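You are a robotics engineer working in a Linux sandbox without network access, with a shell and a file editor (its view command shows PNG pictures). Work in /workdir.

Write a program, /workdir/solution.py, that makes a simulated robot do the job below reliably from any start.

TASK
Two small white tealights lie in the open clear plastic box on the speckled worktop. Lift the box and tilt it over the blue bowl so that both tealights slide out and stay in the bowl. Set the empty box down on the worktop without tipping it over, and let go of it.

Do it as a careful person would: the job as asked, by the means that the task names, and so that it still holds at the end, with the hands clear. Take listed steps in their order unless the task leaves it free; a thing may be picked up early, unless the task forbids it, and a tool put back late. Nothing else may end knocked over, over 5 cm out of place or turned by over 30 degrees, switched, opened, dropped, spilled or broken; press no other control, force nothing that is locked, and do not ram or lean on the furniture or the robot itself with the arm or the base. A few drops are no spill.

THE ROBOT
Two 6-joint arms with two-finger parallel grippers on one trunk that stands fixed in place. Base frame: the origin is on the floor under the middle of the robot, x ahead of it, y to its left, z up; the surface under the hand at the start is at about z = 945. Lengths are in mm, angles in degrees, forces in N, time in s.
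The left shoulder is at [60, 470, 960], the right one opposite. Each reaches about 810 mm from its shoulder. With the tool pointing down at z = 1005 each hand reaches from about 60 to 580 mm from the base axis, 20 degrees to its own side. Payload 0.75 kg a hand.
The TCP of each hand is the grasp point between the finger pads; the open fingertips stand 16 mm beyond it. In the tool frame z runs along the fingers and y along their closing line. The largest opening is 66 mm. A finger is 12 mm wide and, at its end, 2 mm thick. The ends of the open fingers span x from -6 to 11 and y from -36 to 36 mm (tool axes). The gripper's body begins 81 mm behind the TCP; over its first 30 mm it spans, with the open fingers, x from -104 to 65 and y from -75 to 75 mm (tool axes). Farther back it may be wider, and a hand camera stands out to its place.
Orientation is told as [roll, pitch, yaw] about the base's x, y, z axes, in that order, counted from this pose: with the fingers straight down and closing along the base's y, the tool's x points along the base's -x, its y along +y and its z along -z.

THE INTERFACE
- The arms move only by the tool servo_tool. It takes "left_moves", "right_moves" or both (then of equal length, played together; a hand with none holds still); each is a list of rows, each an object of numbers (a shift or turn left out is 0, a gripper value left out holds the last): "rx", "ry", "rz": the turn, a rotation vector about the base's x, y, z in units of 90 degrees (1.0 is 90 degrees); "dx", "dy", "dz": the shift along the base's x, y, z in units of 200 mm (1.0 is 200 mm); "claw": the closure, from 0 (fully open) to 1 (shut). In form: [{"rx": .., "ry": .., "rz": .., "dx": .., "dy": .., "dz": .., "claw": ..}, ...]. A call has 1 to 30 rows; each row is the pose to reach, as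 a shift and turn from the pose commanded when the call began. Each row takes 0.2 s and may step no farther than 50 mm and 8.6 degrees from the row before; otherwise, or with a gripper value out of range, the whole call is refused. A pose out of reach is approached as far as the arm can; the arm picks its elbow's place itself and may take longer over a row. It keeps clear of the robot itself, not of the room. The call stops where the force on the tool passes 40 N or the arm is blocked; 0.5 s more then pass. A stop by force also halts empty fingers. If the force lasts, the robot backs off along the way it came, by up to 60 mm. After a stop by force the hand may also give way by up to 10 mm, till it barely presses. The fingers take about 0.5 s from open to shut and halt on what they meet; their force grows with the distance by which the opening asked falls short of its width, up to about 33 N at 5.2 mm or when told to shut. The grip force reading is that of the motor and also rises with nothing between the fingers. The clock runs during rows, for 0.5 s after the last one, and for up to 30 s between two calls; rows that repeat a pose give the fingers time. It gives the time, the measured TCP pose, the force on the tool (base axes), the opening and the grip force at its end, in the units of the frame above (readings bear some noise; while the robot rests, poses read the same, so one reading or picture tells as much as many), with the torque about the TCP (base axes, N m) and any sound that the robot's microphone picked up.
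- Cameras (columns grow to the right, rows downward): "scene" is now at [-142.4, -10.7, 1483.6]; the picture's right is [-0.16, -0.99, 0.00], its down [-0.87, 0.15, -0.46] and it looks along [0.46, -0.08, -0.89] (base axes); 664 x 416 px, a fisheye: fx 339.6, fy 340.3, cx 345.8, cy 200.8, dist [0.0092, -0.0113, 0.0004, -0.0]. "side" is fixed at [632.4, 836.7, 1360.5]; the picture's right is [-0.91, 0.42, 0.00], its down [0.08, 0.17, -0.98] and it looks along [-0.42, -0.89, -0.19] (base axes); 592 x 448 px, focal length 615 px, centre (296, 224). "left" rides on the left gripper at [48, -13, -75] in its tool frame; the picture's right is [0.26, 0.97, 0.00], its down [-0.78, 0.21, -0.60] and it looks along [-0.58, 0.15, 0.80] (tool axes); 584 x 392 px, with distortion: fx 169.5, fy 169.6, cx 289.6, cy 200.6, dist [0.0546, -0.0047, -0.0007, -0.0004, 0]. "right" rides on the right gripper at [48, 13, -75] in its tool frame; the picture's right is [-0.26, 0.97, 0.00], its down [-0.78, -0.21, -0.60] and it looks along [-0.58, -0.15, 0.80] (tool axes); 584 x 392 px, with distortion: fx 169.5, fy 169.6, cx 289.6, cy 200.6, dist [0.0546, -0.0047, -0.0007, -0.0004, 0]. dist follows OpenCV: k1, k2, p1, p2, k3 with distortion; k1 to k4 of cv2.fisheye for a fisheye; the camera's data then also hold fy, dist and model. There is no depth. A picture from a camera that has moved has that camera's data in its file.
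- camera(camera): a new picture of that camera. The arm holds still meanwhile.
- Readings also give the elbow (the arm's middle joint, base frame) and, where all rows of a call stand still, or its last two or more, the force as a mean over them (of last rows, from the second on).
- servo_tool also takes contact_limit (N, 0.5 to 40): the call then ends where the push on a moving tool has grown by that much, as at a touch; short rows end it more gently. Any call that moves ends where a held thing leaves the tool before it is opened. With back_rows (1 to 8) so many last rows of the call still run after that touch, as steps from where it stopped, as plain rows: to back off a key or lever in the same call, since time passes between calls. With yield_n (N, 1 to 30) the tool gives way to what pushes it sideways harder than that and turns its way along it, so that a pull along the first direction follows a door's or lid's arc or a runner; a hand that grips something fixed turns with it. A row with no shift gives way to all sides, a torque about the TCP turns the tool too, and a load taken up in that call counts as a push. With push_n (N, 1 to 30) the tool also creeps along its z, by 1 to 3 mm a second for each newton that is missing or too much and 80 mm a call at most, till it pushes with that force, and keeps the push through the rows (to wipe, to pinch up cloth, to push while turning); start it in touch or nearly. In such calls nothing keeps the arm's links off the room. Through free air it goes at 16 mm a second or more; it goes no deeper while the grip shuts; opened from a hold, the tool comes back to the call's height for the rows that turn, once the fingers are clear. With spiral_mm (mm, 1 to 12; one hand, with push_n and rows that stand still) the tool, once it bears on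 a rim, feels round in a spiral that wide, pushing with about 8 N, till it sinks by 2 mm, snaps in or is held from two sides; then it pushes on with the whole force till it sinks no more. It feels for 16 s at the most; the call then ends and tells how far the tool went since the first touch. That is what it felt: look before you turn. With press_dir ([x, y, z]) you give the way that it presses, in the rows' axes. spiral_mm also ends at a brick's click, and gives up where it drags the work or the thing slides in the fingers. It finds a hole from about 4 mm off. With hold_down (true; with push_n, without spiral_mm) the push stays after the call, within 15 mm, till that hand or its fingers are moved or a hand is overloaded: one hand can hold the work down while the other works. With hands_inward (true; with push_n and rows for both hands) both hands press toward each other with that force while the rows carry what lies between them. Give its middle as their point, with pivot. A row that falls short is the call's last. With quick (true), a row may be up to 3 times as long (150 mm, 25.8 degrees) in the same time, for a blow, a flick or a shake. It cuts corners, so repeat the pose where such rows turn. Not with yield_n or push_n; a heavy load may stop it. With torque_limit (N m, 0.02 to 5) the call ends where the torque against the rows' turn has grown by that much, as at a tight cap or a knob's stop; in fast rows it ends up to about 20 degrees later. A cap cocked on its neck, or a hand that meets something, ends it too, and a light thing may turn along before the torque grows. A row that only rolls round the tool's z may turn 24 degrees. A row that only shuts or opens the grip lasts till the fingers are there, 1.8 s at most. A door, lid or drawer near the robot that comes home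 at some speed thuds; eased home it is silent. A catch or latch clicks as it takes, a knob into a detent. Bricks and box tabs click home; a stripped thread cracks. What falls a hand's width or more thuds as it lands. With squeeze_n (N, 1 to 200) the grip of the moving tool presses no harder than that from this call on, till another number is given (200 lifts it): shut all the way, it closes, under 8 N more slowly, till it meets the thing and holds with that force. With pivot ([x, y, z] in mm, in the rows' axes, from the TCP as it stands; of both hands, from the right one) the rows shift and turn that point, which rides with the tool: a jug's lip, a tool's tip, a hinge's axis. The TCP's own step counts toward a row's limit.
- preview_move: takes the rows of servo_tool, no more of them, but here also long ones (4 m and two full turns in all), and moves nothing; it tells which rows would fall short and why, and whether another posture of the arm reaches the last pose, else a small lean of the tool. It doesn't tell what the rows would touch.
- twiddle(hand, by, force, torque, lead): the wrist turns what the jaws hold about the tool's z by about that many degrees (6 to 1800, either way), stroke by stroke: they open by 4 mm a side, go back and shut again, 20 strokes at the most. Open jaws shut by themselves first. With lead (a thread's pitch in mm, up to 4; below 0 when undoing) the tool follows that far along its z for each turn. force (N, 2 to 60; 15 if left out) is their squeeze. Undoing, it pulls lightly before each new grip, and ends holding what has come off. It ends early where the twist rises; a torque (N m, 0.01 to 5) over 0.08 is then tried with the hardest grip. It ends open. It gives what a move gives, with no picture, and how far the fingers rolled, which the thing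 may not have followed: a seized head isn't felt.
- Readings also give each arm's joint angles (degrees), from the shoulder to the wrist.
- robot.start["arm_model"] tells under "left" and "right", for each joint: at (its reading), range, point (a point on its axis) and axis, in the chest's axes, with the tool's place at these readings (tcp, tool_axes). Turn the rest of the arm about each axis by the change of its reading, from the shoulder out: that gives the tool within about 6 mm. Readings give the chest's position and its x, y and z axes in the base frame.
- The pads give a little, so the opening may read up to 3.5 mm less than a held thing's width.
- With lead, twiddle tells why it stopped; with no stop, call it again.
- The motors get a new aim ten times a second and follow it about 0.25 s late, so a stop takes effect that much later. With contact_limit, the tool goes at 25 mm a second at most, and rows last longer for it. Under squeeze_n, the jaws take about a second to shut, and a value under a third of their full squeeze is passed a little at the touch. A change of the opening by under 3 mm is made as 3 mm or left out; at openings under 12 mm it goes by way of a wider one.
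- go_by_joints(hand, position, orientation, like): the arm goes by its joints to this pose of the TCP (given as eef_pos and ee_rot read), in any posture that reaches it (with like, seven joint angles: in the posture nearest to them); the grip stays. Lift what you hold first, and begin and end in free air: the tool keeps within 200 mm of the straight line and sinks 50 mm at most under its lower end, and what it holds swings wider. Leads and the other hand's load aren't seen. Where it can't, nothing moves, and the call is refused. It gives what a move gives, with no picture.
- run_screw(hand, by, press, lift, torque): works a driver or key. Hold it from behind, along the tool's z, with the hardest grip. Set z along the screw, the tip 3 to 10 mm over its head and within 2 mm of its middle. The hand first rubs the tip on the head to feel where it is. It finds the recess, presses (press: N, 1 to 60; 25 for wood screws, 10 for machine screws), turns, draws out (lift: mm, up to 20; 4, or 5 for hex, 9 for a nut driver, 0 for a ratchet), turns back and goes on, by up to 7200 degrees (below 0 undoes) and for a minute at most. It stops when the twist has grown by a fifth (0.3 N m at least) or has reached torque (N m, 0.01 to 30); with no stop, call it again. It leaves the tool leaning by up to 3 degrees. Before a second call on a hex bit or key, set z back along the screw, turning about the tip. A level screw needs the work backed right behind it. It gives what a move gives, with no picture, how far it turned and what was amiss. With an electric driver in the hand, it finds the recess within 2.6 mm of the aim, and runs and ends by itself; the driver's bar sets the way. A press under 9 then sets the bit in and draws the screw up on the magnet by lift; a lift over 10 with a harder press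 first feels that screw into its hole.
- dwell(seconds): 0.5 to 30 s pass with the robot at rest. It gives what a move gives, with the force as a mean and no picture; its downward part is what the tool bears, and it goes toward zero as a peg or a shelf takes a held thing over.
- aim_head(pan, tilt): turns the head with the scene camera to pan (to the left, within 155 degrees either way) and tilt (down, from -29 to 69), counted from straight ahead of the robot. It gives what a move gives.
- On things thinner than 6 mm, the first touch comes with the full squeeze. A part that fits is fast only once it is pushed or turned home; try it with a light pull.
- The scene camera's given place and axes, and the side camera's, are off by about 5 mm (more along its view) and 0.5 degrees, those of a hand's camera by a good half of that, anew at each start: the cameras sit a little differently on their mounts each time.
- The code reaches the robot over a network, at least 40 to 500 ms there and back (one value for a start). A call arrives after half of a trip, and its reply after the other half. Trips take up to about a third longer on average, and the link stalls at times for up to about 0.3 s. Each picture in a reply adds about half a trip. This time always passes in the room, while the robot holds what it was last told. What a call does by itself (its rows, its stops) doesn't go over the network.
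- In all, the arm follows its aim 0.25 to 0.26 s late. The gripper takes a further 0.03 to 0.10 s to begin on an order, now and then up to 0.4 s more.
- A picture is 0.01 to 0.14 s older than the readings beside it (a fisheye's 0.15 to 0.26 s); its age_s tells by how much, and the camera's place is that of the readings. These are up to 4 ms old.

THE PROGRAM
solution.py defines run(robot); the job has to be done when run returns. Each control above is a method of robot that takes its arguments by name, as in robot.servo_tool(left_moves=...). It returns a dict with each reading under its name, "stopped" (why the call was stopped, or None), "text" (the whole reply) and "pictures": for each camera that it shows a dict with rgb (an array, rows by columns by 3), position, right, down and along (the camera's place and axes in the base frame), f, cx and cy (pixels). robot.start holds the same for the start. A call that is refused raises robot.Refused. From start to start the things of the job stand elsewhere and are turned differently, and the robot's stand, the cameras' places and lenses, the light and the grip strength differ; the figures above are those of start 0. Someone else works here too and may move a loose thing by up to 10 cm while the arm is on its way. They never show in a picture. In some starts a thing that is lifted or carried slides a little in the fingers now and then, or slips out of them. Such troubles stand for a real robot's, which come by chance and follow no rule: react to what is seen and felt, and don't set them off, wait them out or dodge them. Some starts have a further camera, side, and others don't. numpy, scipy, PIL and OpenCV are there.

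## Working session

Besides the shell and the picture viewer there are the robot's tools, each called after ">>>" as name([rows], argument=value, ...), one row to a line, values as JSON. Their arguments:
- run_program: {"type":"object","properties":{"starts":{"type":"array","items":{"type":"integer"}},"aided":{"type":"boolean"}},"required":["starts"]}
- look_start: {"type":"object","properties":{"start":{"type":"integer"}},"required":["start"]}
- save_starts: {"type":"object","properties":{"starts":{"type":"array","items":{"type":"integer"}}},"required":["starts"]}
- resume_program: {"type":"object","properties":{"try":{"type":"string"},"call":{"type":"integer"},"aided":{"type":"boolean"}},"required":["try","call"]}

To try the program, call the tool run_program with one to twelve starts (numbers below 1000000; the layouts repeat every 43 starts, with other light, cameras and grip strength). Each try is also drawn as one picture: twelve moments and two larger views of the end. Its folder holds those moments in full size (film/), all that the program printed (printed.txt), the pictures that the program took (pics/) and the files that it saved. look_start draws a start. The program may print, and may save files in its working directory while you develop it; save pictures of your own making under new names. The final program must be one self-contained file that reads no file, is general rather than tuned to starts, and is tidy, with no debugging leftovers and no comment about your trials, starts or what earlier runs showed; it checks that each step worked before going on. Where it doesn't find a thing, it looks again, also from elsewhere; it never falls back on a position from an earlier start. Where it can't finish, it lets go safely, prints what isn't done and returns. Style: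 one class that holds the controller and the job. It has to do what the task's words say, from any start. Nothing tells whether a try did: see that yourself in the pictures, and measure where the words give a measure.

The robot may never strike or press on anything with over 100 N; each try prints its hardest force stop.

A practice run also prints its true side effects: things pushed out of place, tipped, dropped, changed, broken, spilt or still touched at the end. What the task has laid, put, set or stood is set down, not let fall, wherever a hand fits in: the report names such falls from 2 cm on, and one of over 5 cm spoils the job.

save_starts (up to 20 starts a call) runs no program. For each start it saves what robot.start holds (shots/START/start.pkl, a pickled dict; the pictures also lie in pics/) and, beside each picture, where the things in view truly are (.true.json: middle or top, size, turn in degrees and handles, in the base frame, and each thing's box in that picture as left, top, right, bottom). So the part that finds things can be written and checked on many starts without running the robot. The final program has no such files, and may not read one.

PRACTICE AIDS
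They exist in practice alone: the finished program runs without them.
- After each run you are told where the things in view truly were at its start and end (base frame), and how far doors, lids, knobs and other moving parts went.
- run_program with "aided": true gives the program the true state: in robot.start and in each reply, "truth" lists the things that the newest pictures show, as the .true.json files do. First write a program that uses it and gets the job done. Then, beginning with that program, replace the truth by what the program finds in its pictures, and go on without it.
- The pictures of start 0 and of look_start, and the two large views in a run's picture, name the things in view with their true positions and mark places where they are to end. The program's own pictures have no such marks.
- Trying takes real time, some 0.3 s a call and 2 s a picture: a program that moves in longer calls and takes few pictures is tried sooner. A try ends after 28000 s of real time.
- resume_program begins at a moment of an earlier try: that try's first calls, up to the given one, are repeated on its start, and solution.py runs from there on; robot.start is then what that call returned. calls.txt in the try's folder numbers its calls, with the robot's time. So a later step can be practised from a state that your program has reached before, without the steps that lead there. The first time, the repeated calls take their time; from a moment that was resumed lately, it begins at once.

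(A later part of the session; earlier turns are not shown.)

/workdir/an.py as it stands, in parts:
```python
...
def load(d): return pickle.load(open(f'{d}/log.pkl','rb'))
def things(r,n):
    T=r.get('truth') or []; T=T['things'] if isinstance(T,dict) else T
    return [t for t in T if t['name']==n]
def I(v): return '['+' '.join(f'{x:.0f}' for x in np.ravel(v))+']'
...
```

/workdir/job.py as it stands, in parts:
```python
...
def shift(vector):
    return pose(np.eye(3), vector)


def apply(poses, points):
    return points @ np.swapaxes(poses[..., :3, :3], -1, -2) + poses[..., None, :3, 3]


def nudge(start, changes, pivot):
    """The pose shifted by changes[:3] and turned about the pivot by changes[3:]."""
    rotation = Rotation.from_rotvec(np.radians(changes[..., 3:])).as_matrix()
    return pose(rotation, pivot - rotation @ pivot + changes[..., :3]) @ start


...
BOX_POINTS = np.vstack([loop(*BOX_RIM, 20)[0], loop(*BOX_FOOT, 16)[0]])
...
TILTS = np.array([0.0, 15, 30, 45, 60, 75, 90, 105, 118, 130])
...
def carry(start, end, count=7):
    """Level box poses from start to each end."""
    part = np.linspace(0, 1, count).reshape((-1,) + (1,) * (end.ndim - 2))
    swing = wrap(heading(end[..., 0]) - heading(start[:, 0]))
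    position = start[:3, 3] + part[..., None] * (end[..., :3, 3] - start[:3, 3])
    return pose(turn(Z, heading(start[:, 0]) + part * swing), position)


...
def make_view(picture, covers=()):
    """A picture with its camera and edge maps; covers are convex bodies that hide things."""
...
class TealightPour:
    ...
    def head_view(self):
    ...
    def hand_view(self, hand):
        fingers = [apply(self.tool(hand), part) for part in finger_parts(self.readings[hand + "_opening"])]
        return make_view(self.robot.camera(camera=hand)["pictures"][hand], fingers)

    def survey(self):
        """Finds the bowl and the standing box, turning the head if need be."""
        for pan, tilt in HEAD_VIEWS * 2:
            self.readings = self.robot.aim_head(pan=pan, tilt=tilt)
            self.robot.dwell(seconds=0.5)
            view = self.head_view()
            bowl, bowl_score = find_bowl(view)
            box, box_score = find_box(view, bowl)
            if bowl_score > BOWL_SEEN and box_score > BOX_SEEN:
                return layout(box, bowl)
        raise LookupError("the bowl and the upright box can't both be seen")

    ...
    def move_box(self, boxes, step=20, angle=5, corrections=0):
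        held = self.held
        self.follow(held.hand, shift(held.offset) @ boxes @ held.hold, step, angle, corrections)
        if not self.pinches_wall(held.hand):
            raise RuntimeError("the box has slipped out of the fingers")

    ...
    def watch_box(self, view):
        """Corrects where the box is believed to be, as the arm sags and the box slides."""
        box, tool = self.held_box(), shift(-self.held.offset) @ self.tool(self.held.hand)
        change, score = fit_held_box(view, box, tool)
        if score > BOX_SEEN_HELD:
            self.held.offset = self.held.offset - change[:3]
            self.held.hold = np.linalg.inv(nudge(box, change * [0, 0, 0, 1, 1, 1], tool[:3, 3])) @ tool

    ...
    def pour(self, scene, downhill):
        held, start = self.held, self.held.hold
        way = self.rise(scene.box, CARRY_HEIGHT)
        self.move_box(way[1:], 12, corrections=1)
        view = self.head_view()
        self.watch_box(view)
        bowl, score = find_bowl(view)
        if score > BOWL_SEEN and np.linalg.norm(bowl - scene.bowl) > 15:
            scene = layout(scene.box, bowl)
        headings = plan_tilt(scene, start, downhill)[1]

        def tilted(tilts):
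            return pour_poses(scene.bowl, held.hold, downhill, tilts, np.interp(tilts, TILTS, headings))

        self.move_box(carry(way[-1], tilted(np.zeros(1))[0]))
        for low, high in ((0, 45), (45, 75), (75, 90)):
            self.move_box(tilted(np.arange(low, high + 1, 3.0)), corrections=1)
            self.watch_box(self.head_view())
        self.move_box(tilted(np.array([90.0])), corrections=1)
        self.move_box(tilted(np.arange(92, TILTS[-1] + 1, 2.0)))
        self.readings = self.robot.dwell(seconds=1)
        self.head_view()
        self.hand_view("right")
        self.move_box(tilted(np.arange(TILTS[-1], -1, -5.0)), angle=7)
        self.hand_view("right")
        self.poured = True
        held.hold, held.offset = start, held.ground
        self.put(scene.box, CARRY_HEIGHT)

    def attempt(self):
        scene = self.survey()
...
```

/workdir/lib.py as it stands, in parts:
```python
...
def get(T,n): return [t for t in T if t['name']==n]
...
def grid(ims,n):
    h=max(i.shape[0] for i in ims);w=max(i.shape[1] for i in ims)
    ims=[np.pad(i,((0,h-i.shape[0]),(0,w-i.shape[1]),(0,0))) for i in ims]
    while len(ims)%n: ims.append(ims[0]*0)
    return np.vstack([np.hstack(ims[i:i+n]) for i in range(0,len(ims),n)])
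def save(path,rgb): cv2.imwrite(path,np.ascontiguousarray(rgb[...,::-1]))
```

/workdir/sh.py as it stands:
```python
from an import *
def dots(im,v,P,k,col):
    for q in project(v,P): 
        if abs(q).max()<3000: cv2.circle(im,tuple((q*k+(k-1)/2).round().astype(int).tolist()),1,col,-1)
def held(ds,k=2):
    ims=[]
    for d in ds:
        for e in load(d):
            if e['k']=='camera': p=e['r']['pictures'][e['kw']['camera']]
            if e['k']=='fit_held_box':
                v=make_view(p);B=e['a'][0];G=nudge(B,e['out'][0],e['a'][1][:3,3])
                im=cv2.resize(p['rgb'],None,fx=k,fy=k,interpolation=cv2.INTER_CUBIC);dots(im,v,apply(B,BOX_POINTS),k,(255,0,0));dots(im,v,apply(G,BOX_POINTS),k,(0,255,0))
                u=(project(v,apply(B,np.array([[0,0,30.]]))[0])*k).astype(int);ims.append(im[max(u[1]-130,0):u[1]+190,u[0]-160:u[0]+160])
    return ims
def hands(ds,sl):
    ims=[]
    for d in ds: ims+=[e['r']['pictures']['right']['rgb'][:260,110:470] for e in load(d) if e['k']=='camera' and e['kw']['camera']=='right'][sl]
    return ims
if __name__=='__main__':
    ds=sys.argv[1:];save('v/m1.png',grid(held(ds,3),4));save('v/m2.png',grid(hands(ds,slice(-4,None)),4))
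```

View /workdir/v/m1.png

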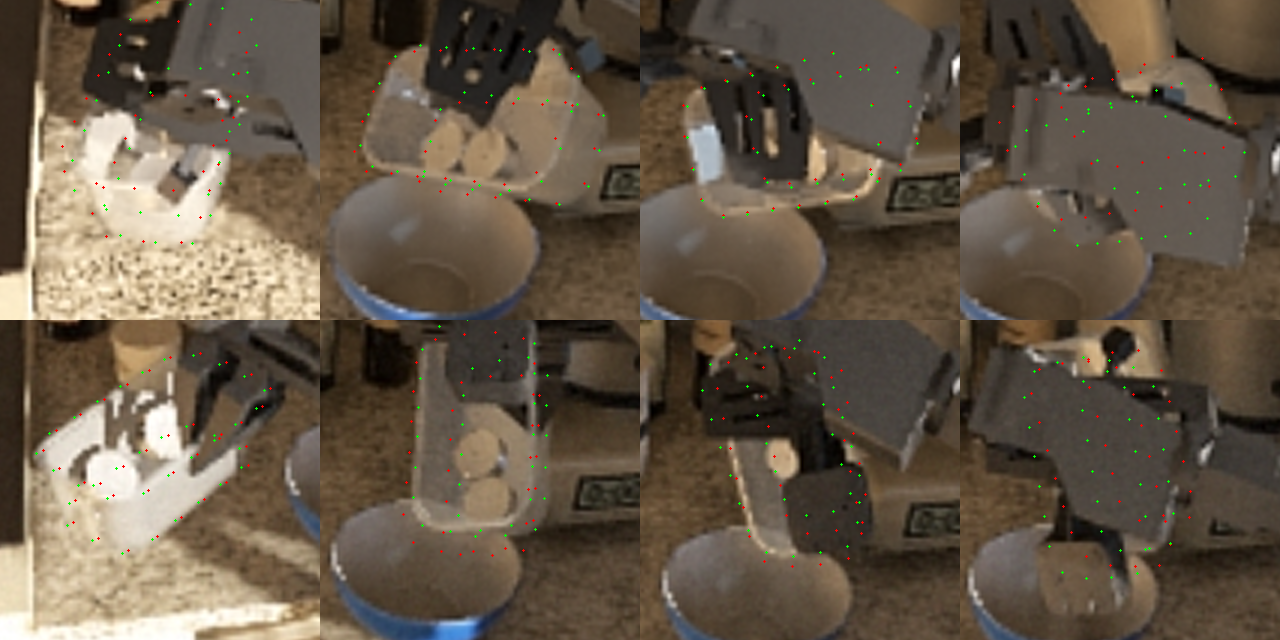

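View /workdir/v/m2.png

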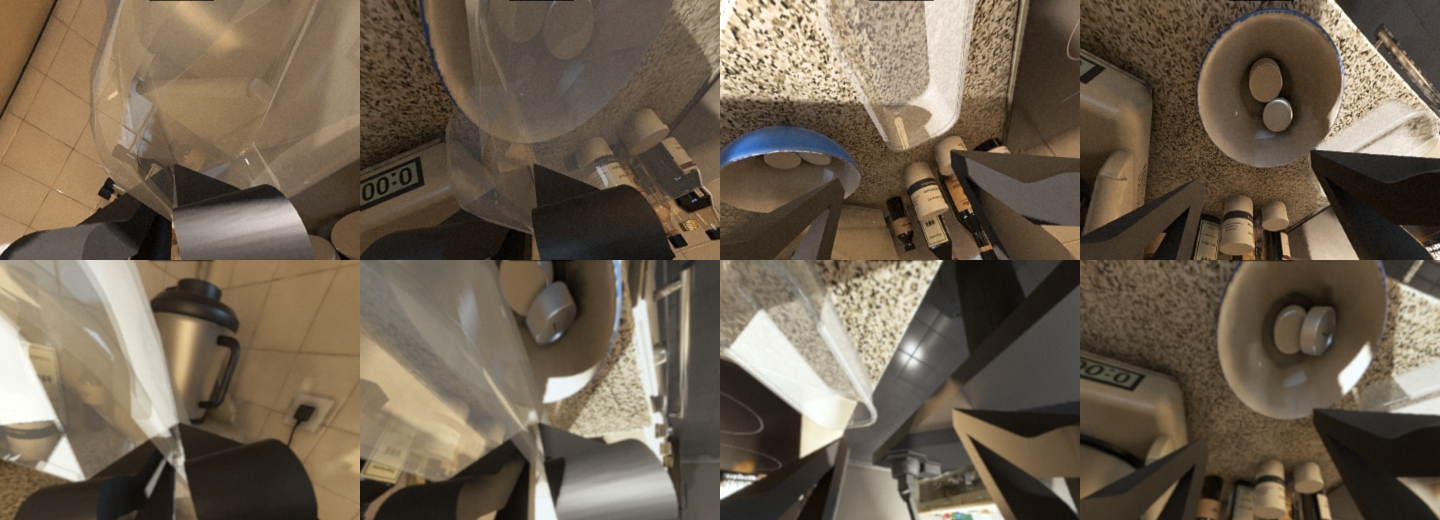

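```bash
cd /workdir && python - <<'E'
s=open('job.py').read()
s=s.replace('''        self.move_box(carry(way[-1], tilted(np.zeros(1))[0]))
        for low, high in ((0, 45), (45, 75), (75, 90)):
            self.move_box(tilted(np.arange(low, high + 1, 3.0)), corrections=1)
            self.watch_box(self.head_view())
        self.move_box(tilted(np.array([90.0])), corrections=1)
''','''        self.hand_view("right")
        self.move_box(carry(way[-1], tilted(np.zeros(1))[0]))
        for low, high in ((0, 0), (0, 30), (30, 54), (54, 75), (75, 90)):
            self.move_box(tilted(np.arange(low, high + 1, 3.0)), corrections=1)
            if high < 60:
                self.watch_box(self.head_view())
            self.hand_view("right")
''')
s=s.replace('''        self.head_view()
        self.hand_view("right")
        self.move_box(tilted(np.arange(TILTS[-1], -1''','''        self.hand_view("right")
        self.move_box(tilted(np.arange(TILTS[-1], -1''')
open('job.py','w').write(s)
E
```

```text
(no output)
```

>>> run_program(starts=[101,102,103,107,110,113,117,124], aided=true)

```text
start 101: the program ran to its end; ended at 94 s after 49 calls; force stops 0; side effects: none; picture: runs/009_start101/film.png
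truly, at the start (base frame, mm): food box middle [431.0, 13.0, 975.0], turned -24.0 degrees; cereal bowl middle [521.0, -169.0, 979.0], turned -170.0 degrees; tealight middle [404.0, 25.0, 957.0], turned -114.0 degrees; tealight middle [458.0, 1.0, 957.0], turned -114.0 degrees; jug mixer plug middle [420.0, -678.0, 1100.0], turned -180.0 degrees; mixer dial middle [479.0, -480.0, 989.0], turned to 0.0 degrees (shut 0.0, open 90.0); front large ring knob middle [340.0, 490.0, 872.0], turned to 0.0 degrees (shut 0.0, open 150.0); jug mixer cord middle [473.0, -634.0, 972.0]; front small ring knob middle [340.0, 375.0, 872.0], turned to 0.0 degrees (shut 0.0, open 150.0); mixer jug middle [618.0, -420.0, 1129.0], turned -90.0 degrees; back small ring knob middle [340.0, 260.0, 872.0], turned to 0.0 degrees (shut 0.0, open 150.0); mixer lid middle [670.0, -420.0, 1260.0], turned -90.0 degrees; jug mixer middle [644.0, -420.0, 1101.0], turned -90.0 degrees; oven mode dial middle [334.0, 472.0, 755.0], turned to 0.0 degrees (shut 0.0, open 270.0); back large ring knob middle [340.0, 145.0, 872.0], turned to 0.0 degrees (shut 0.0, open 150.0)
truly, at the end (base frame, mm): food box middle [430.0, 9.0, 975.0], turned -26.0 degrees; cereal bowl middle [521.0, -169.0, 979.0], turned -170.0 degrees; tealight middle [506.0, -176.0, 964.0], turned 1.0 degrees; tealight middle [542.0, -163.0, 968.0], turned -15.0 degrees; jug mixer plug middle [420.0, -678.0, 1100.0], turned -180.0 degrees; mixer dial middle [479.0, -480.0, 989.0], turned to 0.0 degrees (shut 0.0, open 90.0); front large ring knob middle [340.0, 490.0, 872.0], turned to 0.0 degrees (shut 0.0, open 150.0); front small ring knob middle [340.0, 375.0, 872.0], turned to 0.0 degrees (shut 0.0, open 150.0); jug mixer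 cord middle [473.0, -634.0, 972.0]; mixer jug middle [618.0, -420.0, 1129.0], turned -90.0 degrees; back small ring knob middle [340.0, 260.0, 872.0], turned to 0.0 degrees (shut 0.0, open 150.0); mixer lid middle [670.0, -420.0, 1260.0], turned -90.0 degrees; oven mode dial middle [334.0, 472.0, 755.0], turned to 0.0 degrees (shut 0.0, open 270.0); jug mixer middle [644.0, -420.0, 1101.0], turned -90.0 degrees; back large ring knob middle [340.0, 145.0, 872.0], turned to 0.0 degrees (shut 0.0, open 150.0)
truly, parts that move: mixer dial turns from 0 (shut) to 90 (open) degrees: 0 at the start, 0 to 0 on the way, 0 at the end; front large ring knob turns from 0 (shut) to 150 (open) degrees: 0 at the start, 0 to 0 on the way, 0 at the end; front small ring knob turns from 0 (shut) to 150 (open) degrees: 0 at the start, 0 to 0 on the way, 0 at the end; back small ring knob turns from 0 (shut) to 150 (open) degrees: 0 at the start, 0 to 0 on the way, 0 at the end; oven mode dial turns from 0 (shut) to 270 (open) degrees: 0 at the start, 0 to 0 on the way, 0 at the end; back large ring knob turns from 0 (shut) to 150 (open) degrees: 0 at the start, 0 to 0 on the way, 0 at the end; oven temperature dial turns from 0 (shut) to 260 (open) degrees: 0 at the start, 0 to 0 on the way, 0 at the end; top corner unit drawer slides from 0 (shut) to 475 (open) mm: 0 at the start, 0 to 0 on the way, 0 at the end

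start 102: the program ran to its end; ended at 104 s after 51 calls; force stops 0; side effects: none; picture: runs/009_start102/film.png
truly, at the start (base frame, mm): food box middle [445.0, 42.0, 975.0], turned -9.0 degrees; cereal bowl middle [410.0, -143.0, 979.0], turned -4.0 degrees; tealight middle [415.0, 47.0, 957.0], turned -99.0 degrees; tealight middle [475.0, 37.0, 957.0], turned -99.0 degrees; jug mixer plug middle [420.0, -678.0, 1100.0], turned -180.0 degrees; mixer dial middle [479.0, -480.0, 989.0], turned to 0.0 degrees (shut 0.0, open 90.0); front large ring knob middle [340.0, 490.0, 872.0], turned to 0.0 degrees (shut 0.0, open 150.0); jug mixer cord middle [473.0, -634.0, 972.0]; front small ring knob middle [340.0, 375.0, 872.0], turned to 0.0 degrees (shut 0.0, open 150.0); mixer jug middle [618.0, -420.0, 1129.0], turned -90.0 degrees; back small ring knob middle [340.0, 260.0, 872.0], turned to 0.0 degrees (shut 0.0, open 150.0); mixer lid middle [670.0, -420.0, 1260.0], turned -90.0 degrees; jug mixer middle [644.0, -420.0, 1101.0], turned -90.0 degrees; oven mode dial middle [334.0, 472.0, 755.0], turned to 0.0 degrees (shut 0.0, open 270.0); back large ring knob middle [340.0, 145.0, 872.0], turned to 0.0 degrees (shut 0.0, open 150.0)
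truly, at the end (base frame, mm): food box middle [447.0, 36.0, 975.0], turned -10.0 degrees; cereal bowl middle [410.0, -143.0, 979.0], turned -4.0 degrees; tealight middle [380.0, -163.0, 971.0], turned -18.0 degrees; tealight middle [406.0, -138.0, 969.0], turned -56.0 degrees; jug mixer plug middle [420.0, -678.0, 1100.0], turned -180.0 degrees; mixer dial middle [479.0, -480.0, 989.0], turned to 0.0 degrees (shut 0.0, open 90.0); front large ring knob middle [340.0, 490.0, 872.0], turned to 0.0 degrees (shut 0.0, open 150.0); front small ring knob middle [340.0, 375.0, 872.0], turned to 0.0 degrees (shut 0.0, open 150.0); jug mixer cord middle [473.0, -634.0, 972.0]; mixer jug middle [618.0, -420.0, 1129.0], turned -90.0 degrees; back small ring knob middle [340.0, 260.0, 872.0], turned to 0.0 degrees (shut 0.0, open 150.0); mixer lid middle [670.0, -420.0, 1260.0], turned -90.0 degrees; oven mode dial middle [334.0, 472.0, 755.0], turned to 0.0 degrees (shut 0.0, open 270.0); jug mixer middle [644.0, -420.0, 1101.0], turned -90.0 degrees; back large ring knob middle [340.0, 145.0, 872.0], turned to 0.0 degrees (shut 0.0, open 150.0)
truly, parts that move: mixer dial turns from 0 (shut) to 90 (open) degrees: 0 at the start, 0 to 0 on the way, 0 at the end; front large ring knob turns from 0 (shut) to 150 (open) degrees: 0 at the start, 0 to 0 on the way, 0 at the end; front small ring knob turns from 0 (shut) to 150 (open) degrees: 0 at the start, 0 to 0 on the way, 0 at the end; back small ring knob turns from 0 (shut) to 150 (open) degrees: 0 at the start, 0 to 0 on the way, 0 at the end; oven mode dial turns from 0 (shut) to 270 (open) degrees: 0 at the start, 0 to 0 on the way, 0 at the end; back large ring knob turns from 0 (shut) to 150 (open) degrees: 0 at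 the start, 0 to 0 on the way, 0 at the end; oven temperature dial turns from 0 (shut) to 260 (open) degrees: 0 at the start, 0 to 0 on the way, 0 at the end; top corner unit drawer slides from 0 (shut) to 475 (open) mm: 0 at the start, 0 to 0 on the way, 0 at the end

start 103: the program ran to its end; ended at 91 s after 50 calls; force stops 0; side effects: none; picture: runs/009_start103/film.png
truly, at the start (base frame, mm): food box middle [442.0, 26.0, 975.0], turned 151.0 degrees; cereal bowl middle [497.0, -178.0, 979.0], turned 113.0 degrees; tealight middle [468.0, 12.0, 957.0], turned 61.0 degrees; tealight middle [416.0, 40.0, 957.0], turned 61.0 degrees; jug mixer plug middle [420.0, -678.0, 1100.0], turned -180.0 degrees; mixer dial middle [479.0, -480.0, 989.0], turned to 0.0 degrees (shut 0.0, open 90.0); front large ring knob middle [340.0, 490.0, 872.0], turned to 0.0 degrees (shut 0.0, open 150.0); jug mixer cord middle [473.0, -634.0, 972.0]; front small ring knob middle [340.0, 375.0, 872.0], turned to 0.0 degrees (shut 0.0, open 150.0); mixer jug middle [618.0, -420.0, 1129.0], turned -90.0 degrees; back small ring knob middle [340.0, 260.0, 872.0], turned to 0.0 degrees (shut 0.0, open 150.0); mixer lid middle [670.0, -420.0, 1260.0], turned -90.0 degrees; jug mixer middle [644.0, -420.0, 1101.0], turned -90.0 degrees; oven mode dial middle [334.0, 472.0, 755.0], turned to 0.0 degrees (shut 0.0, open 270.0); back large ring knob middle [340.0, 145.0, 872.0], turned to 0.0 degrees (shut 0.0, open 150.0)
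truly, at the end (base frame, mm): food box middle [437.0, 18.0, 975.0], turned 151.0 degrees; cereal bowl middle [497.0, -178.0, 979.0], turned 113.0 degrees; tealight middle [510.0, -161.0, 972.0], turned 82.0 degrees; tealight middle [489.0, -176.0, 972.0], turned 85.0 degrees; jug mixer plug middle [420.0, -678.0, 1100.0], turned -180.0 degrees; mixer dial middle [479.0, -480.0, 989.0], turned to 0.0 degrees (shut 0.0, open 90.0); front large ring knob middle [340.0, 490.0, 872.0], turned to 0.0 degrees (shut 0.0, open 150.0); front small ring knob middle [340.0, 375.0, 872.0], turned to 0.0 degrees (shut 0.0, open 150.0); jug mixer cord middle [473.0, -634.0, 972.0]; mixer jug middle [618.0, -420.0, 1129.0], turned -90.0 degrees; back small ring knob middle [340.0, 260.0, 872.0], turned to 0.0 degrees (shut 0.0, open 150.0); mixer lid middle [670.0, -420.0, 1260.0], turned -90.0 degrees; oven mode dial middle [334.0, 472.0, 755.0], turned to 0.0 degrees (shut 0.0, open 270.0); jug mixer middle [644.0, -420.0, 1101.0], turned -90.0 degrees; back large ring knob middle [340.0, 145.0, 872.0], turned to 0.0 degrees (shut 0.0, open 150.0)
truly, parts that move: mixer dial turns from 0 (shut) to 90 (open) degrees: 0 at the start, 0 to 0 on the way, 0 at the end; front large ring knob turns from 0 (shut) to 150 (open) degrees: 0 at the start, 0 to 0 on the way, 0 at the end; front small ring knob turns from 0 (shut) to 150 (open) degrees: 0 at the start, 0 to 0 on the way, 0 at the end; back small ring knob turns from 0 (shut) to 150 (open) degrees: 0 at the start, 0 to 0 on the way, 0 at the end; oven mode dial turns from 0 (shut) to 270 (open) degrees: 0 at the start, 0 to 0 on the way, 0 at the end; back large ring knob turns from 0 (shut) to 150 (open) degrees: 0 at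 the start, 0 to 0 on the way, 0 at the end; oven temperature dial turns from 0 (shut) to 260 (open) degrees: 0 at the start, 0 to 0 on the way, 0 at the end; top corner unit drawer slides from 0 (shut) to 475 (open) mm: 0 at the start, 0 to 0 on the way, 0 at the end

start 107: the program ran to its end; ended at 141 s after 71 calls; force stops 0; side effects: none; picture: runs/009_start107/film.png
truly, at the start (base frame, mm): food box middle [478.0, 19.0, 975.0], turned 134.0 degrees; cereal bowl middle [555.0, -181.0, 979.0], turned -5.0 degrees; tealight middle [499.0, -3.0, 957.0], turned 44.0 degrees; tealight middle [457.0, 41.0, 957.0], turned 44.0 degrees; jug mixer plug middle [470.0, -678.0, 1100.0], turned -180.0 degrees; mixer dial middle [529.0, -480.0, 989.0], turned to 0.0 degrees (shut 0.0, open 90.0); front large ring knob middle [390.0, 490.0, 872.0], turned to 0.0 degrees (shut 0.0, open 150.0); front small ring knob middle [390.0, 375.0, 872.0], turned to 0.0 degrees (shut 0.0, open 150.0); jug mixer cord middle [523.0, -634.0, 972.0]; back small ring knob middle [390.0, 260.0, 872.0], turned to 0.0 degrees (shut 0.0, open 150.0); mixer jug middle [668.0, -420.0, 1129.0], turned -90.0 degrees; oven mode dial middle [384.0, 472.0, 755.0], turned to 0.0 degrees (shut 0.0, open 270.0); mixer lid middle [720.0, -420.0, 1260.0], turned -90.0 degrees; back large ring knob middle [390.0, 145.0, 872.0], turned to 0.0 degrees (shut 0.0, open 150.0)
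truly, at the end (base frame, mm): food box middle [481.0, 23.0, 975.0], turned -177.0 degrees; cereal bowl middle [555.0, -181.0, 979.0], turned -5.0 degrees; tealight middle [527.0, -202.0, 971.0], turned -7.0 degrees; tealight middle [562.0, -184.0, 961.0], turned -119.0 degrees; jug mixer plug middle [470.0, -678.0, 1100.0], turned -180.0 degrees; mixer dial middle [529.0, -480.0, 989.0], turned to 0.0 degrees (shut 0.0, open 90.0); front large ring knob middle [390.0, 490.0, 872.0], turned to 0.0 degrees (shut 0.0, open 150.0); front small ring knob middle [390.0, 375.0, 872.0], turned to 0.0 degrees (shut 0.0, open 150.0); jug mixer cord middle [523.0, -634.0, 972.0]; back small ring knob middle [390.0, 260.0, 872.0], turned to 0.0 degrees (shut 0.0, open 150.0); mixer jug middle [668.0, -420.0, 1129.0], turned -90.0 degrees; oven mode dial middle [384.0, 472.0, 755.0], turned to 0.0 degrees (shut 0.0, open 270.0); mixer lid middle [720.0, -420.0, 1260.0], turned -90.0 degrees; back large ring knob middle [390.0, 145.0, 872.0], turned to 0.0 degrees (shut 0.0, open 150.0)
truly, parts that move: mixer dial turns from 0 (shut) to 90 (open) degrees: 0 at the start, 0 to 0 on the way, 0 at the end; front large ring knob turns from 0 (shut) to 150 (open) degrees: 0 at the start, 0 to 0 on the way, 0 at the end; front small ring knob turns from 0 (shut) to 150 (open) degrees: 0 at the start, 0 to 0 on the way, 0 at the end; back small ring knob turns from 0 (shut) to 150 (open) degrees: 0 at the start, 0 to 0 on the way, 0 at the end; oven mode dial turns from 0 (shut) to 270 (open) degrees: 0 at the start, 0 to 0 on the way, 0 at the end; back large ring knob turns from 0 (shut) to 150 (open) degrees: 0 at the start, 0 to 0 on the way, 0 at the end; oven temperature dial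 turns from 0 (shut) to 260 (open) degrees: 0 at the start, 0 to 0 on the way, 0 at the end; top corner unit drawer slides from 0 (shut) to 475 (open) mm: 0 at the start, 0 to 0 on the way, 0 at the end

start 110: the program ran to its end; ended at 173 s after 70 calls; force stops 0; side effects: none; picture: runs/009_start110/film.png
truly, at the start (base frame, mm): food box middle [573.0, 2.0, 975.0], turned -58.0 degrees; cereal bowl middle [560.0, -200.0, 979.0], turned -90.0 degrees; tealight middle [557.0, 28.0, 957.0], turned -148.0 degrees; tealight middle [589.0, -24.0, 957.0], turned -148.0 degrees; jug mixer plug middle [520.0, -678.0, 1100.0], turned -180.0 degrees; front large ring knob middle [440.0, 490.0, 872.0], turned to 0.0 degrees (shut 0.0, open 150.0); mixer dial middle [579.0, -480.0, 989.0], turned to 0.0 degrees (shut 0.0, open 90.0); front small ring knob middle [440.0, 375.0, 872.0], turned to 0.0 degrees (shut 0.0, open 150.0); jug mixer cord middle [573.0, -634.0, 972.0]; back small ring knob middle [440.0, 260.0, 872.0], turned to 0.0 degrees (shut 0.0, open 150.0); oven mode dial middle [434.0, 472.0, 755.0], turned to 0.0 degrees (shut 0.0, open 270.0); mixer jug middle [718.0, -420.0, 1129.0], turned -90.0 degrees
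truly, at the end (base frame, mm): food box middle [477.0, -26.0, 975.0], turned -122.0 degrees; cereal bowl middle [560.0, -200.0, 979.0], turned -90.0 degrees; tealight middle [561.0, -232.0, 969.0], turned 72.0 degrees; tealight middle [540.0, -206.0, 971.0], turned 97.0 degrees; jug mixer plug middle [520.0, -678.0, 1100.0], turned -180.0 degrees; front large ring knob middle [440.0, 490.0, 872.0], turned to 0.0 degrees (shut 0.0, open 150.0); mixer dial middle [579.0, -480.0, 989.0], turned to 0.0 degrees (shut 0.0, open 90.0); front small ring knob middle [440.0, 375.0, 872.0], turned to 0.0 degrees (shut 0.0, open 150.0); jug mixer cord middle [573.0, -634.0, 972.0]; back small ring knob middle [440.0, 260.0, 872.0], turned to 0.0 degrees (shut 0.0, open 150.0); oven mode dial middle [434.0, 472.0, 755.0], turned to 0.0 degrees (shut 0.0, open 270.0); mixer jug middle [718.0, -420.0, 1129.0], turned -90.0 degrees
truly, parts that move: front large ring knob turns from 0 (shut) to 150 (open) degrees: 0 at the start, 0 to 0 on the way, 0 at the end; mixer dial turns from 0 (shut) to 90 (open) degrees: 0 at the start, 0 to 0 on the way, 0 at the end; front small ring knob turns from 0 (shut) to 150 (open) degrees: 0 at the start, 0 to 0 on the way, 0 at the end; back small ring knob turns from 0 (shut) to 150 (open) degrees: 0 at the start, 0 to 0 on the way, 0 at the end; oven mode dial turns from 0 (shut) to 270 (open) degrees: 0 at the start, 0 to 0 on the way, 0 at the end; back large ring knob turns from 0 (shut) to 150 (open) degrees: 0 at the start, 0 to 0 on the way, 0 at the end; oven temperature dial turns from 0 (shut) to 260 (open) degrees: 0 at the start, 0 to 0 on the way, 0 at the end; top corner unit drawer slides from 0 (shut) to 475 (open) mm: 0 at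 the start, 0 to 0 on the way, 0 at the end

start 113: the program ran to its end; ended at 126 s after 70 calls; force stops 0; side effects: none; picture: runs/009_start113/film.png
truly, at the start (base frame, mm): food box middle [578.0, 29.0, 975.0], turned -60.0 degrees; cereal bowl middle [493.0, -250.0, 979.0], turned -92.0 degrees; tealight middle [563.0, 55.0, 957.0], turned -150.0 degrees; tealight middle [593.0, 3.0, 957.0], turned -150.0 degrees; jug mixer plug middle [520.0, -678.0, 1100.0], turned -180.0 degrees; front large ring knob middle [440.0, 490.0, 872.0], turned to 0.0 degrees (shut 0.0, open 150.0); mixer dial middle [579.0, -480.0, 989.0], turned to 0.0 degrees (shut 0.0, open 90.0); front small ring knob middle [440.0, 375.0, 872.0], turned to 0.0 degrees (shut 0.0, open 150.0); jug mixer cord middle [573.0, -634.0, 972.0]; back small ring knob middle [440.0, 260.0, 872.0], turned to 0.0 degrees (shut 0.0, open 150.0); oven mode dial middle [434.0, 472.0, 755.0], turned to 0.0 degrees (shut 0.0, open 270.0); mixer jug middle [718.0, -420.0, 1129.0], turned -90.0 degrees
truly, at the end (base frame, mm): food box middle [481.0, 12.0, 975.0], turned -122.0 degrees; cereal bowl middle [493.0, -250.0, 979.0], turned -91.0 degrees; tealight middle [506.0, -244.0, 961.0], turned -166.0 degrees; tealight middle [473.0, -279.0, 971.0], turned 44.0 degrees; jug mixer plug middle [520.0, -678.0, 1100.0], turned -180.0 degrees; front large ring knob middle [440.0, 490.0, 872.0], turned to 0.0 degrees (shut 0.0, open 150.0); mixer dial middle [579.0, -480.0, 989.0], turned to 0.0 degrees (shut 0.0, open 90.0); front small ring knob middle [440.0, 375.0, 872.0], turned to 0.0 degrees (shut 0.0, open 150.0); jug mixer cord middle [573.0, -634.0, 972.0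]; back small ring knob middle [440.0, 260.0, 872.0], turned to 0.0 degrees (shut 0.0, open 150.0); oven mode dial middle [434.0, 472.0, 755.0], turned to 0.0 degrees (shut 0.0, open 270.0); mixer jug middle [718.0, -420.0, 1129.0], turned -90.0 degrees
truly, parts that move: front large ring knob turns from 0 (shut) to 150 (open) degrees: 0 at the start, 0 to 0 on the way, 0 at the end; mixer dial turns from 0 (shut) to 90 (open) degrees: 0 at the start, 0 to 0 on the way, 0 at the end; front small ring knob turns from 0 (shut) to 150 (open) degrees: 0 at the start, 0 to 0 on the way, 0 at the end; back small ring knob turns from 0 (shut) to 150 (open) degrees: 0 at the start, 0 to 0 on the way, 0 at the end; oven mode dial turns from 0 (shut) to 270 (open) degrees: 0 at the start, 0 to 0 on the way, 0 at the end; back large ring knob turns from 0 (shut) to 150 (open) degrees: 0 at the start, 0 to 0 on the way, 0 at the end; oven temperature dial turns from 0 (shut) to 260 (open) degrees: 0 at the start, 0 to 0 on the way, 0 at the end; top corner unit drawer slides from 0 (shut) to 475 (open) mm: 0 at the start, 0 to 0 on the way, 0 at the end

start 117: the program crashed; ended at 83 s after 39 calls; force stops 0; side effects: none; picture: runs/009_start117/film.png
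truly, at the start (base frame, mm): food box middle [567.0, 37.0, 976.0], turned 97.0 degrees; cereal bowl middle [548.0, -176.0, 979.0], turned 58.0 degrees; tealight middle [571.0, 7.0, 958.0], turned 7.0 degrees; tealight middle [563.0, 67.0, 959.0], turned 7.0 degrees; jug mixer plug middle [520.0, -678.0, 1100.0], turned -180.0 degrees; front large ring knob middle [440.0, 490.0, 872.0], turned to 0.0 degrees (shut 0.0, open 150.0); mixer dial middle [579.0, -480.0, 989.0], turned to 0.0 degrees (shut 0.0, open 90.0); front small ring knob middle [440.0, 375.0, 872.0], turned to 0.0 degrees (shut 0.0, open 150.0); jug mixer cord middle [573.0, -634.0, 972.0]; back small ring knob middle [440.0, 260.0, 872.0], turned to 0.0 degrees (shut 0.0, open 150.0); oven mode dial middle [434.0, 472.0, 755.0], turned to 0.0 degrees (shut 0.0, open 270.0); mixer jug middle [718.0, -420.0, 1129.0], turned -90.0 degrees
truly, at the end (base frame, mm): food box middle [470.0, 32.0, 975.0], turned 57.0 degrees; cereal bowl middle [548.0, -176.0, 979.0], turned 58.0 degrees; tealight middle [453.0, 7.0, 957.0], turned -33.0 degrees; tealight middle [486.0, 57.0, 957.0], turned -33.0 degrees; jug mixer plug middle [520.0, -678.0, 1100.0], turned -180.0 degrees; mixer dial middle [579.0, -480.0, 989.0], turned to 0.0 degrees (shut 0.0, open 90.0); front large ring knob middle [440.0, 490.0, 872.0], turned to 0.0 degrees (shut 0.0, open 150.0); front small ring knob middle [440.0, 375.0, 872.0], turned to 0.0 degrees (shut 0.0, open 150.0); jug mixer cord middle [573.0, -634.0, 972.0]; back small ring knob middle [440.0, 260.0, 872.0], turned to 0.0 degrees (shut 0.0, open 150.0); mixer jug middle [718.0, -420.0, 1129.0], turned -90.0 degrees; oven mode dial middle [434.0, 472.0,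 755.0], turned to 0.0 degrees (shut 0.0, open 270.0)
truly, parts that move: front large ring knob turns from 0 (shut) to 150 (open) degrees: 0 at the start, 0 to 0 on the way, 0 at the end; mixer dial turns from 0 (shut) to 90 (open) degrees: 0 at the start, 0 to 0 on the way, 0 at the end; front small ring knob turns from 0 (shut) to 150 (open) degrees: 0 at the start, 0 to 0 on the way, 0 at the end; back small ring knob turns from 0 (shut) to 150 (open) degrees: 0 at the start, 0 to 0 on the way, 0 at the end; oven mode dial turns from 0 (shut) to 270 (open) degrees: 0 at the start, 0 to 0 on the way, 0 at the end; back large ring knob turns from 0 (shut) to 150 (open) degrees: 0 at the start, 0 to 0 on the way, 0 at the end; oven temperature dial turns from 0 (shut) to 260 (open) degrees: 0 at the start, 0 to 0 on the way, 0 at the end
Traceback (most recent call last):
  File "/workdir/dev.py", line 28, in run
    try: job.run(Spy(robot))
         ~~~~~~~^^^^^^^^^^^^
  File "/workdir/job.py", line 819, in run
    TealightPour(robot).run()
    ~~~~~~~~~~~~~~~~~~~~~~~^^
  File "/workdir/job.py", line 807, in run
    self.attempt()
    ~~~~~~~~~~~~^^
  File "/workdir/job.py", line 783, in attempt
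    scene = self.survey()
  File "/workdir/job.py", line 675, in survey
    raise LookupError("the bowl and the upright box can't both be seen")
LookupError: the bowl and the upright box can't both be seen

start 124: the program ran to its end; ended at 157 s after 58 calls; force stops 0; side effects: none; picture: runs/009_start124/film.png
truly, at the start (base frame, mm): food box middle [551.0, 24.0, 975.0], turned -130.0 degrees; cereal bowl middle [620.0, -172.0, 979.0], turned -168.0 degrees; tealight middle [570.0, 47.0, 957.0], turned 140.0 degrees; tealight middle [532.0, 1.0, 957.0], turned 140.0 degrees; jug mixer plug middle [520.0, -678.0, 1100.0], turned -180.0 degrees; front large ring knob middle [440.0, 490.0, 872.0], turned to 0.0 degrees (shut 0.0, open 150.0); mixer dial middle [579.0, -480.0, 989.0], turned to 0.0 degrees (shut 0.0, open 90.0); front small ring knob middle [440.0, 375.0, 872.0], turned to 0.0 degrees (shut 0.0, open 150.0); jug mixer cord middle [573.0, -634.0, 972.0]; back small ring knob middle [440.0, 260.0, 872.0], turned to 0.0 degrees (shut 0.0, open 150.0); oven mode dial middle [434.0, 472.0, 755.0], turned to 0.0 degrees (shut 0.0, open 270.0); mixer jug middle [718.0, -420.0, 1129.0], turned -90.0 degrees
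truly, at the end (base frame, mm): food box middle [505.0, 22.0, 975.0], turned -132.0 degrees; cereal bowl middle [620.0, -172.0, 979.0], turned -168.0 degrees; tealight middle [525.0, 44.0, 957.0], turned 138.0 degrees; tealight middle [484.0, 0.0, 957.0], turned 137.0 degrees; jug mixer plug middle [520.0, -678.0, 1100.0], turned -180.0 degrees; front large ring knob middle [440.0, 490.0, 872.0], turned to 0.0 degrees (shut 0.0, open 150.0); mixer dial middle [579.0, -480.0, 989.0], turned to 0.0 degrees (shut 0.0, open 90.0); front small ring knob middle [440.0, 375.0, 872.0], turned to 0.0 degrees (shut 0.0, open 150.0); jug mixer cord middle [573.0, -634.0, 972.0]; back small ring knob middle [440.0, 260.0, 872.0], turned to 0.0 degrees (shut 0.0, open 150.0); oven mode dial middle [434.0, 472.0, 755.0], turned to 0.0 degrees (shut 0.0, open 270.0); mixer jug middle [718.0, -420.0, 1129.0], turned -90.0 degrees
truly, parts that move: front large ring knob turns from 0 (shut) to 150 (open) degrees: 0 at the start, 0 to 0 on the way, 0 at the end; mixer dial turns from 0 (shut) to 90 (open) degrees: 0 at the start, 0 to 0 on the way, 0 at the end; front small ring knob turns from 0 (shut) to 150 (open) degrees: 0 at the start, 0 to 0 on the way, 0 at the end; back small ring knob turns from 0 (shut) to 150 (open) degrees: 0 at the start, 0 to 0 on the way, 0 at the end; oven mode dial turns from 0 (shut) to 270 (open) degrees: 0 at the start, 0 to 0 on the way, 0 at the end; back large ring knob turns from 0 (shut) to 150 (open) degrees: 0 at the start, 0 to 0 on the way, 0 at the end; oven temperature dial turns from 0 (shut) to 260 (open) degrees: 0 at the start, 0 to 0 on the way, 0 at the end
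Trouble: the hand's camera doesn't see the box in its place
Trouble: the hand's camera doesn't see the box in its place
Trouble: the hand's camera doesn't see the box in its place
```

```bash
cd /workdir && wc -l job.py; python an.py runs/009_start117 runs/009_start124 | grep -v follow; cat > t20.py <<'E'
from sh import *
ims=[]
L=load('runs/009_start117');P=[e['r']['pictures']['scene'] for e in L if e['k']=='camera' and e['kw']['camera']=='scene']
ims.append(cv2.resize(P[2]['rgb'][100:300,180:480],None,fx=2,fy=2))
def stand(d,sel):
    o=[]
    for e in load(d):
        if e['k']=='camera': p=e['r']['pictures'][e['kw']['camera']]
        if e['k']=='fit_standing_box':
            v=make_view(p);B=e['a'][0];G=nudge(B,e['out'][0],e['a'][1]);im=p['rgb'].copy();dots(im,v,apply(B,BOX_POINTS),1,(255,0,0));dots(im,v,apply(G,BOX_POINTS),1,(0,255,0));o.append(im)
    return [o[i] for i in sel]
ims+=stand('runs/009_start124',[1,2,3])
save('v/m1.png',grid(ims,2))
E
python t20.py
```

```text
819 job.py
== runs/009_start117
  bowl [555 -183] 0.87
  box [570 29] [97] 1.99 [567.0, 37.0, 976.0]
  bowl [555 -183] 0.87
  box [571 29] [97] 1.91 [567.0, 37.0, 976.0]
  standing [-5 3 5 1 1 0] 1.70
  standing [-3 5 1 0 1 -1] 1.58
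  bowl [555 -183] 0.88
  box [347 202] [86] 1.07 [470.0, 32.0, 975.0]
  bowl [551 -184] 0.82
  box [329 52] [93] 1.15 [470.0, 32.0, 975.0]
  bowl [557 -183] 0.84
  box [335 60] [78] 1.17 [470.0, 32.0, 975.0]
  bowl [556 -184] 0.90
  box [347 203] [90] 1.11 [470.0, 32.0, 975.0]
  bowl [552 -184] 0.81
  box [336 51] [78] 1.10 [470.0, 32.0, 975.0]
  bowl [557 -183] 0.86
  box [335 57] [77] 1.19 [470.0, 32.0, 975.0]
== runs/009_start124
  bowl [630 -164] 0.86
  box [560 33] [49] 2.09 [551.0, 24.0, 975.0]
  bowl [625 -156] 0.38
  box [562 32] [50] 1.41 [551.0, 24.0, 975.0]
  standing [-11 -10 -2 1 0 -1] 1.85
  standing [-8 -12 -4 1 0 -1] 1.46
  bowl [630 -164] 0.84
  box [517 30] [48] 1.67 [505.0, 22.0, 975.0]
  bowl [626 -159] 0.34
  box [517 30] [48] 1.92 [505.0, 22.0, 975.0]
  standing [-11 -8 -5 1 1 -1] 1.62
  standing [-12 -4 -4 -0 -1 -1] 1.19
  bowl [630 -164] 0.84
  box [517 29] [49] 1.70 [505.0, 22.0, 975.0]
  bowl [626 -158] 0.34
  box [517 30] [48] 1.93 [505.0, 22.0, 975.0]
  standing [-12 -6 -6 1 1 -2] 1.60
  standing [-11 -3 -5 0 -0 -1] 1.17
  bowl [630 -164] 0.84
  box [517 30] [48] 1.68 [505.0, 22.0, 975.0]
  bowl [630 -162] 0.36
  box [517 30] [48] 1.91 [505.0, 22.0, 975.0]
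  standing [-12 -9 -6 1 1 -1] 1.61
  standing [-10 -5 -6 1 0 -0] 1.13
```

View /workdir/v/m1.png

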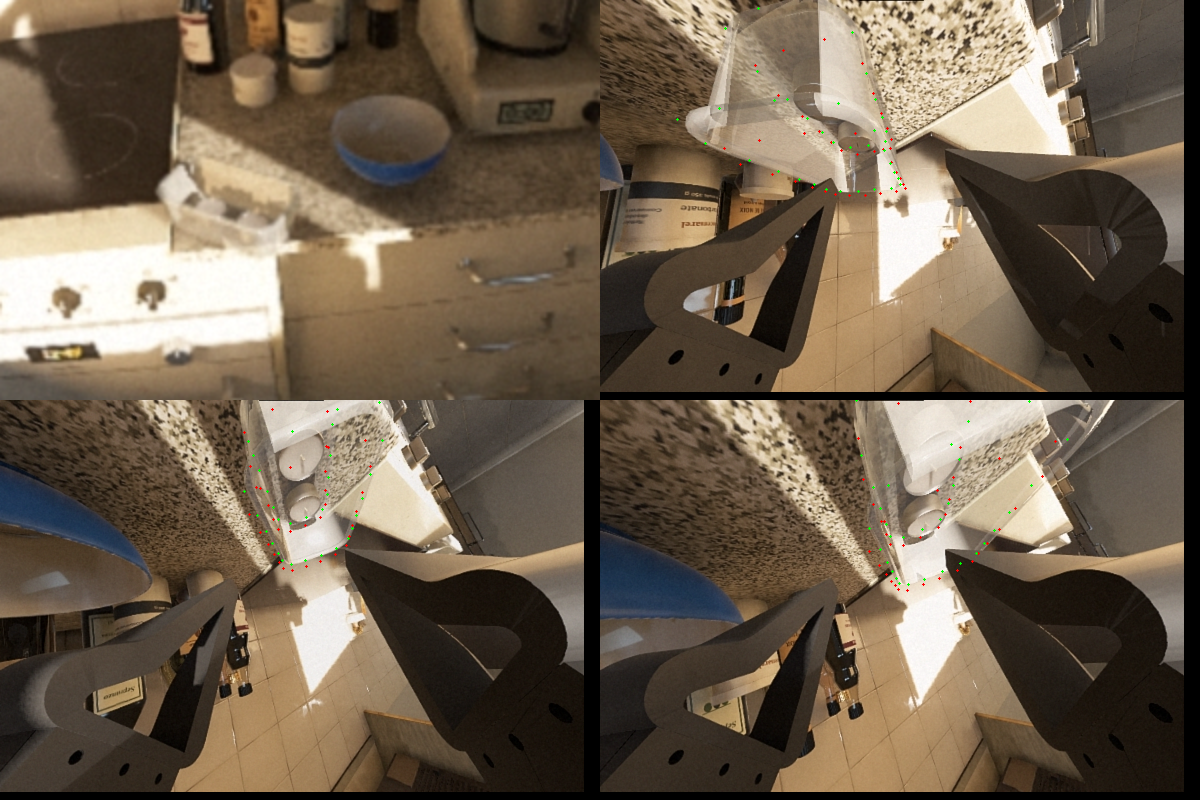

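```bash
cd /workdir && cat > an2.py <<'E'
from an import *
# true box (scene frame) minus wanted, at each camera call during the pour
for d in sys.argv[1:]:
    L=load(d);o=[];off=None;f=None
    for e in L:
        k=e['k']
        if k=='camera': r=e['r'];t=things(r,'food box');tb=t[0] if t else None;cam=e['kw']['camera']
        if k=='find_bowl' and 'survey' in e['who']: off=np.r_[e['out'][0]-things(r,'cereal bowl')[0]['centre'][:2],0] if things(r,'cereal bowl') else off
        if k=='follow': f=e
        if k=='servo_tool':
            op=e['r']['right_opening']
            if e['r']['stopped'] or e['r'].get('heard'): o.append(f"!{e['r']['stopped']},{e['r'].get('heard')}")
        if k=='fit_standing_box': o.append(f"S{I(e['out'][0])}{e['out'][1]:.1f}")
        if k=='fit_held_box': o.append(f"H{I(e['out'][0])}{e['out'][1]:.1f}")
        if k=='camera' and cam=='right' and 'pour' in e['who'] and tb:
            h=f['held'];B=shift(-h['offset'])@f['got']@np.linalg.inv(h['hold']);c=apply(B,np.array([[0,0,30.]]))[0]
            o.append(f"\n   t{np.degrees(np.arccos(B[2,2])):.0f}/{tb.get('tilt',0)} true-believed {I(tb['centre']+off-c)} low {tb.get('foot_top_z',[0])[0]-1013:.0f} op {op}")
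    print(d,I(off),*o)
E
python an2.py runs/009_start1{01,02,03,07,10,13}
```

```text
runs/009_start101 [2 -3 0] S[-4 -1 -4 -1 1 2]2.1 S[-3 -2 -4 0 0 1]1.6 H[2 -6 1 3 8 -1]0.6 
   t0/2 true-believed [2 -5 10] low 39 op 2.7 H[-9 -2 -8 11 22 0]0.6 
   t0/2 true-believed [2 -5 8] low 33 op 2.7 H[3 -0 4 -1 -3 -2]1.1 
   t30/28 true-believed [4 -1 5] low 24 op 2.7 H[-2 3 -7 0 2 0]1.2 
   t54/54 true-believed [-6 5 -2] low 3 op 2.7 
   t75/76 true-believed [-7 3 -1] low -4 op 2.7 
   t90/90 true-believed [-8 1 -3] low -2 op 2.7 
   t130/130 true-believed [-7 -1 -9] low -11 op 2.7 
   t1/2 true-believed [-0 -7 9] low 35 op 2.7
runs/009_start102 [4 3 0] S[-16 2 2 1 -2 4]2.0 S[-14 2 1 3 -2 5]1.6 H[2 -4 1 -2 -3 -0]0.8 
   t0/1 true-believed [-3 -1 1] low 32 op 3.1 H[-5 -1 -2 0 -1 0]1.3 
   t0/0 true-believed [-4 -1 -2] low 24 op 3.1 H[5 1 -2 -2 3 1]1.3 
   t30/31 true-believed [-2 4 4] low 15 op 2.8 H[7 3 -4 -1 -3 4]1.1 
   t54/51 true-believed [-8 6 5] low 14 op 3.1 
   t75/71 true-believed [-18 5 7] low 3 op 3.1 
   t89/85 true-believed [-18 2 1] low 1 op 3.1 
   t130/126 true-believed [-15 -3 -2] low -8 op 3.1 
   t0/6 true-believed [-9 -3 9] low 32 op 3.1
runs/009_start103 [-0 -4 0] S[-1 5 -2 0 -0 -3]2.1 S[-2 3 -5 1 -1 -3]1.5 H[-1 -1 -3 0 2 -2]0.7 
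   t0/1 true-believed [1 -2 0] low 30 op 2.7 H[-1 -1 -2 -5 -12 -4]1.2 
   t0/0 true-believed [-0 -2 0] low 28 op 2.7 H[4 3 -2 1 11 -4]1.3 
   t30/37 true-believed [-2 4 5] low 10 op 2.7 H[1 -0 -4 -1 0 1]1.2 
   t54/55 true-believed [-3 1 3] low 9 op 2.7 
   t75/75 true-believed [-6 3 4] low 5 op 2.7 
   t90/90 true-believed [-6 2 1] low 3 op 2.7 
   t130/131 true-believed [-4 -1 -2] low -9 op 2.7 
   t1/2 true-believed [-5 -3 10] low 35 op 2.7
runs/009_start107 [2 9 0] S[-0 -13 6 1 1 -0]1.9 S[-5 -11 -1 -1 1 1]1.6 S[-4 -11 -2 1 2 -0]2.1 S[-5 -11 -0 1 2 -1]1.4 H[0 4 1 -4 -2 -1]1.3 
   t0/3 true-believed [2 6 2] low 29 op 3.4 H[5 -1 1 1 2 0]1.1 
   t0/2 true-believed [2 1 3] low 28 op 3.4 H[-3 2 -4 1 -1 -3]1.2 
   t30/31 true-believed [-2 2 -2] low 12 op 3.4 H[0 -2 -1 -2 0 -1]1.5 
   t54/57 true-believed [-2 -1 1] low 6 op 3.4 
   t75/76 true-believed [-3 2 3] low 0 op 3.4 
   t90/92 true-believed [-5 3 3] low 2 op 3.4 
   t130/131 true-believed [-4 6 3] low -4 op 3.4 
   t1/1 true-believed [-0 2 5] low 31 op 3.4
runs/009_start110 [1 13 0] S[6 -7 -4 -1 1 2]2.3 S[6 -8 -2 -1 2 2]2.0 S[-3 -14 -6 1 -3 2]1.9 S[-0 -12 -7 0 -4 3]1.6 H[2 -3 -4 0 -1 1]1.6 
   t0/3 true-believed [-5 4 5] low 32 op 2.6 H[7 -1 -0 0 3 3]1.9 
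   t0/3 true-believed [-0 0 10] low 33 op 2.6 H[-3 -2 -4 1 1 -1]1.8 
   t30/30 true-believed [-14 5 5] low 21 op 2.6 H[-5 4 -5 -5 -1 -6]1.4 
   t54/54 true-believed [-13 3 3] low 15 op 2.6 
   t75/74 true-believed [-5 1 3] low 1 op 2.6 
   t90/89 true-believed [-5 -0 -0] low 6 op 2.6 !None,thud 
   t130/129 true-believed [-2 -7 -4] low -4 op 2.6 
   t1/7 true-believed [-1 1 11] low 32 op 2.6
runs/009_start113 [13 3 0] S[-12 -7 -2 0 3 1]1.8 S[-9 -5 -6 0 3 -1]1.9 S[-8 -10 -3 -3 -2 6]1.5 S[-10 -8 -1 -4 -2 6]1.6 H[-0 2 2 -1 -6 2]1.9 
   t0/6 true-believed [0 -2 2] low 26 op 3.8 H[3 0 3 -2 2 -0]1.2 
   t0/4 true-believed [1 0 -1] low 21 op 3.8 H[-3 -1 -4 0 -0 -2]1.3 
   t29/28 true-believed [-1 1 -4] low 13 op 3.8 H[-2 -1 -5 3 2 0]1.5 
   t54/53 true-believed [-1 0 -5] low 4 op 3.8 
   t75/77 true-believed [3 -2 -2] low -2 op 3.8 
   t89/91 true-believed [3 -2 -3] low -1 op 3.8 
   t130/132 true-believed [2 -6 -4] low -10 op 3.8 
   t0/3 true-believed [3 2 5] low 32 op 3.8
```

```bash
cd /workdir && cat > t21.py <<'E'
from sh import *
ims=[]
for s in (101,102,110,113):
    P=[e['r']['pictures']['right']['rgb'] for e in load(f'runs/009_start{s}') if e['k']=='camera' and e['kw']['camera']=='right' and 'pour' in e['who']]
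    ims+=[cv2.resize(P[i][:300,60:520],None,fx=.75,fy=.75,interpolation=cv2.INTER_AREA) for i in (1,2,3,5)]
save('v/m1.png',grid(ims,4))
E
python t21.py
```

```text
(no output)
```

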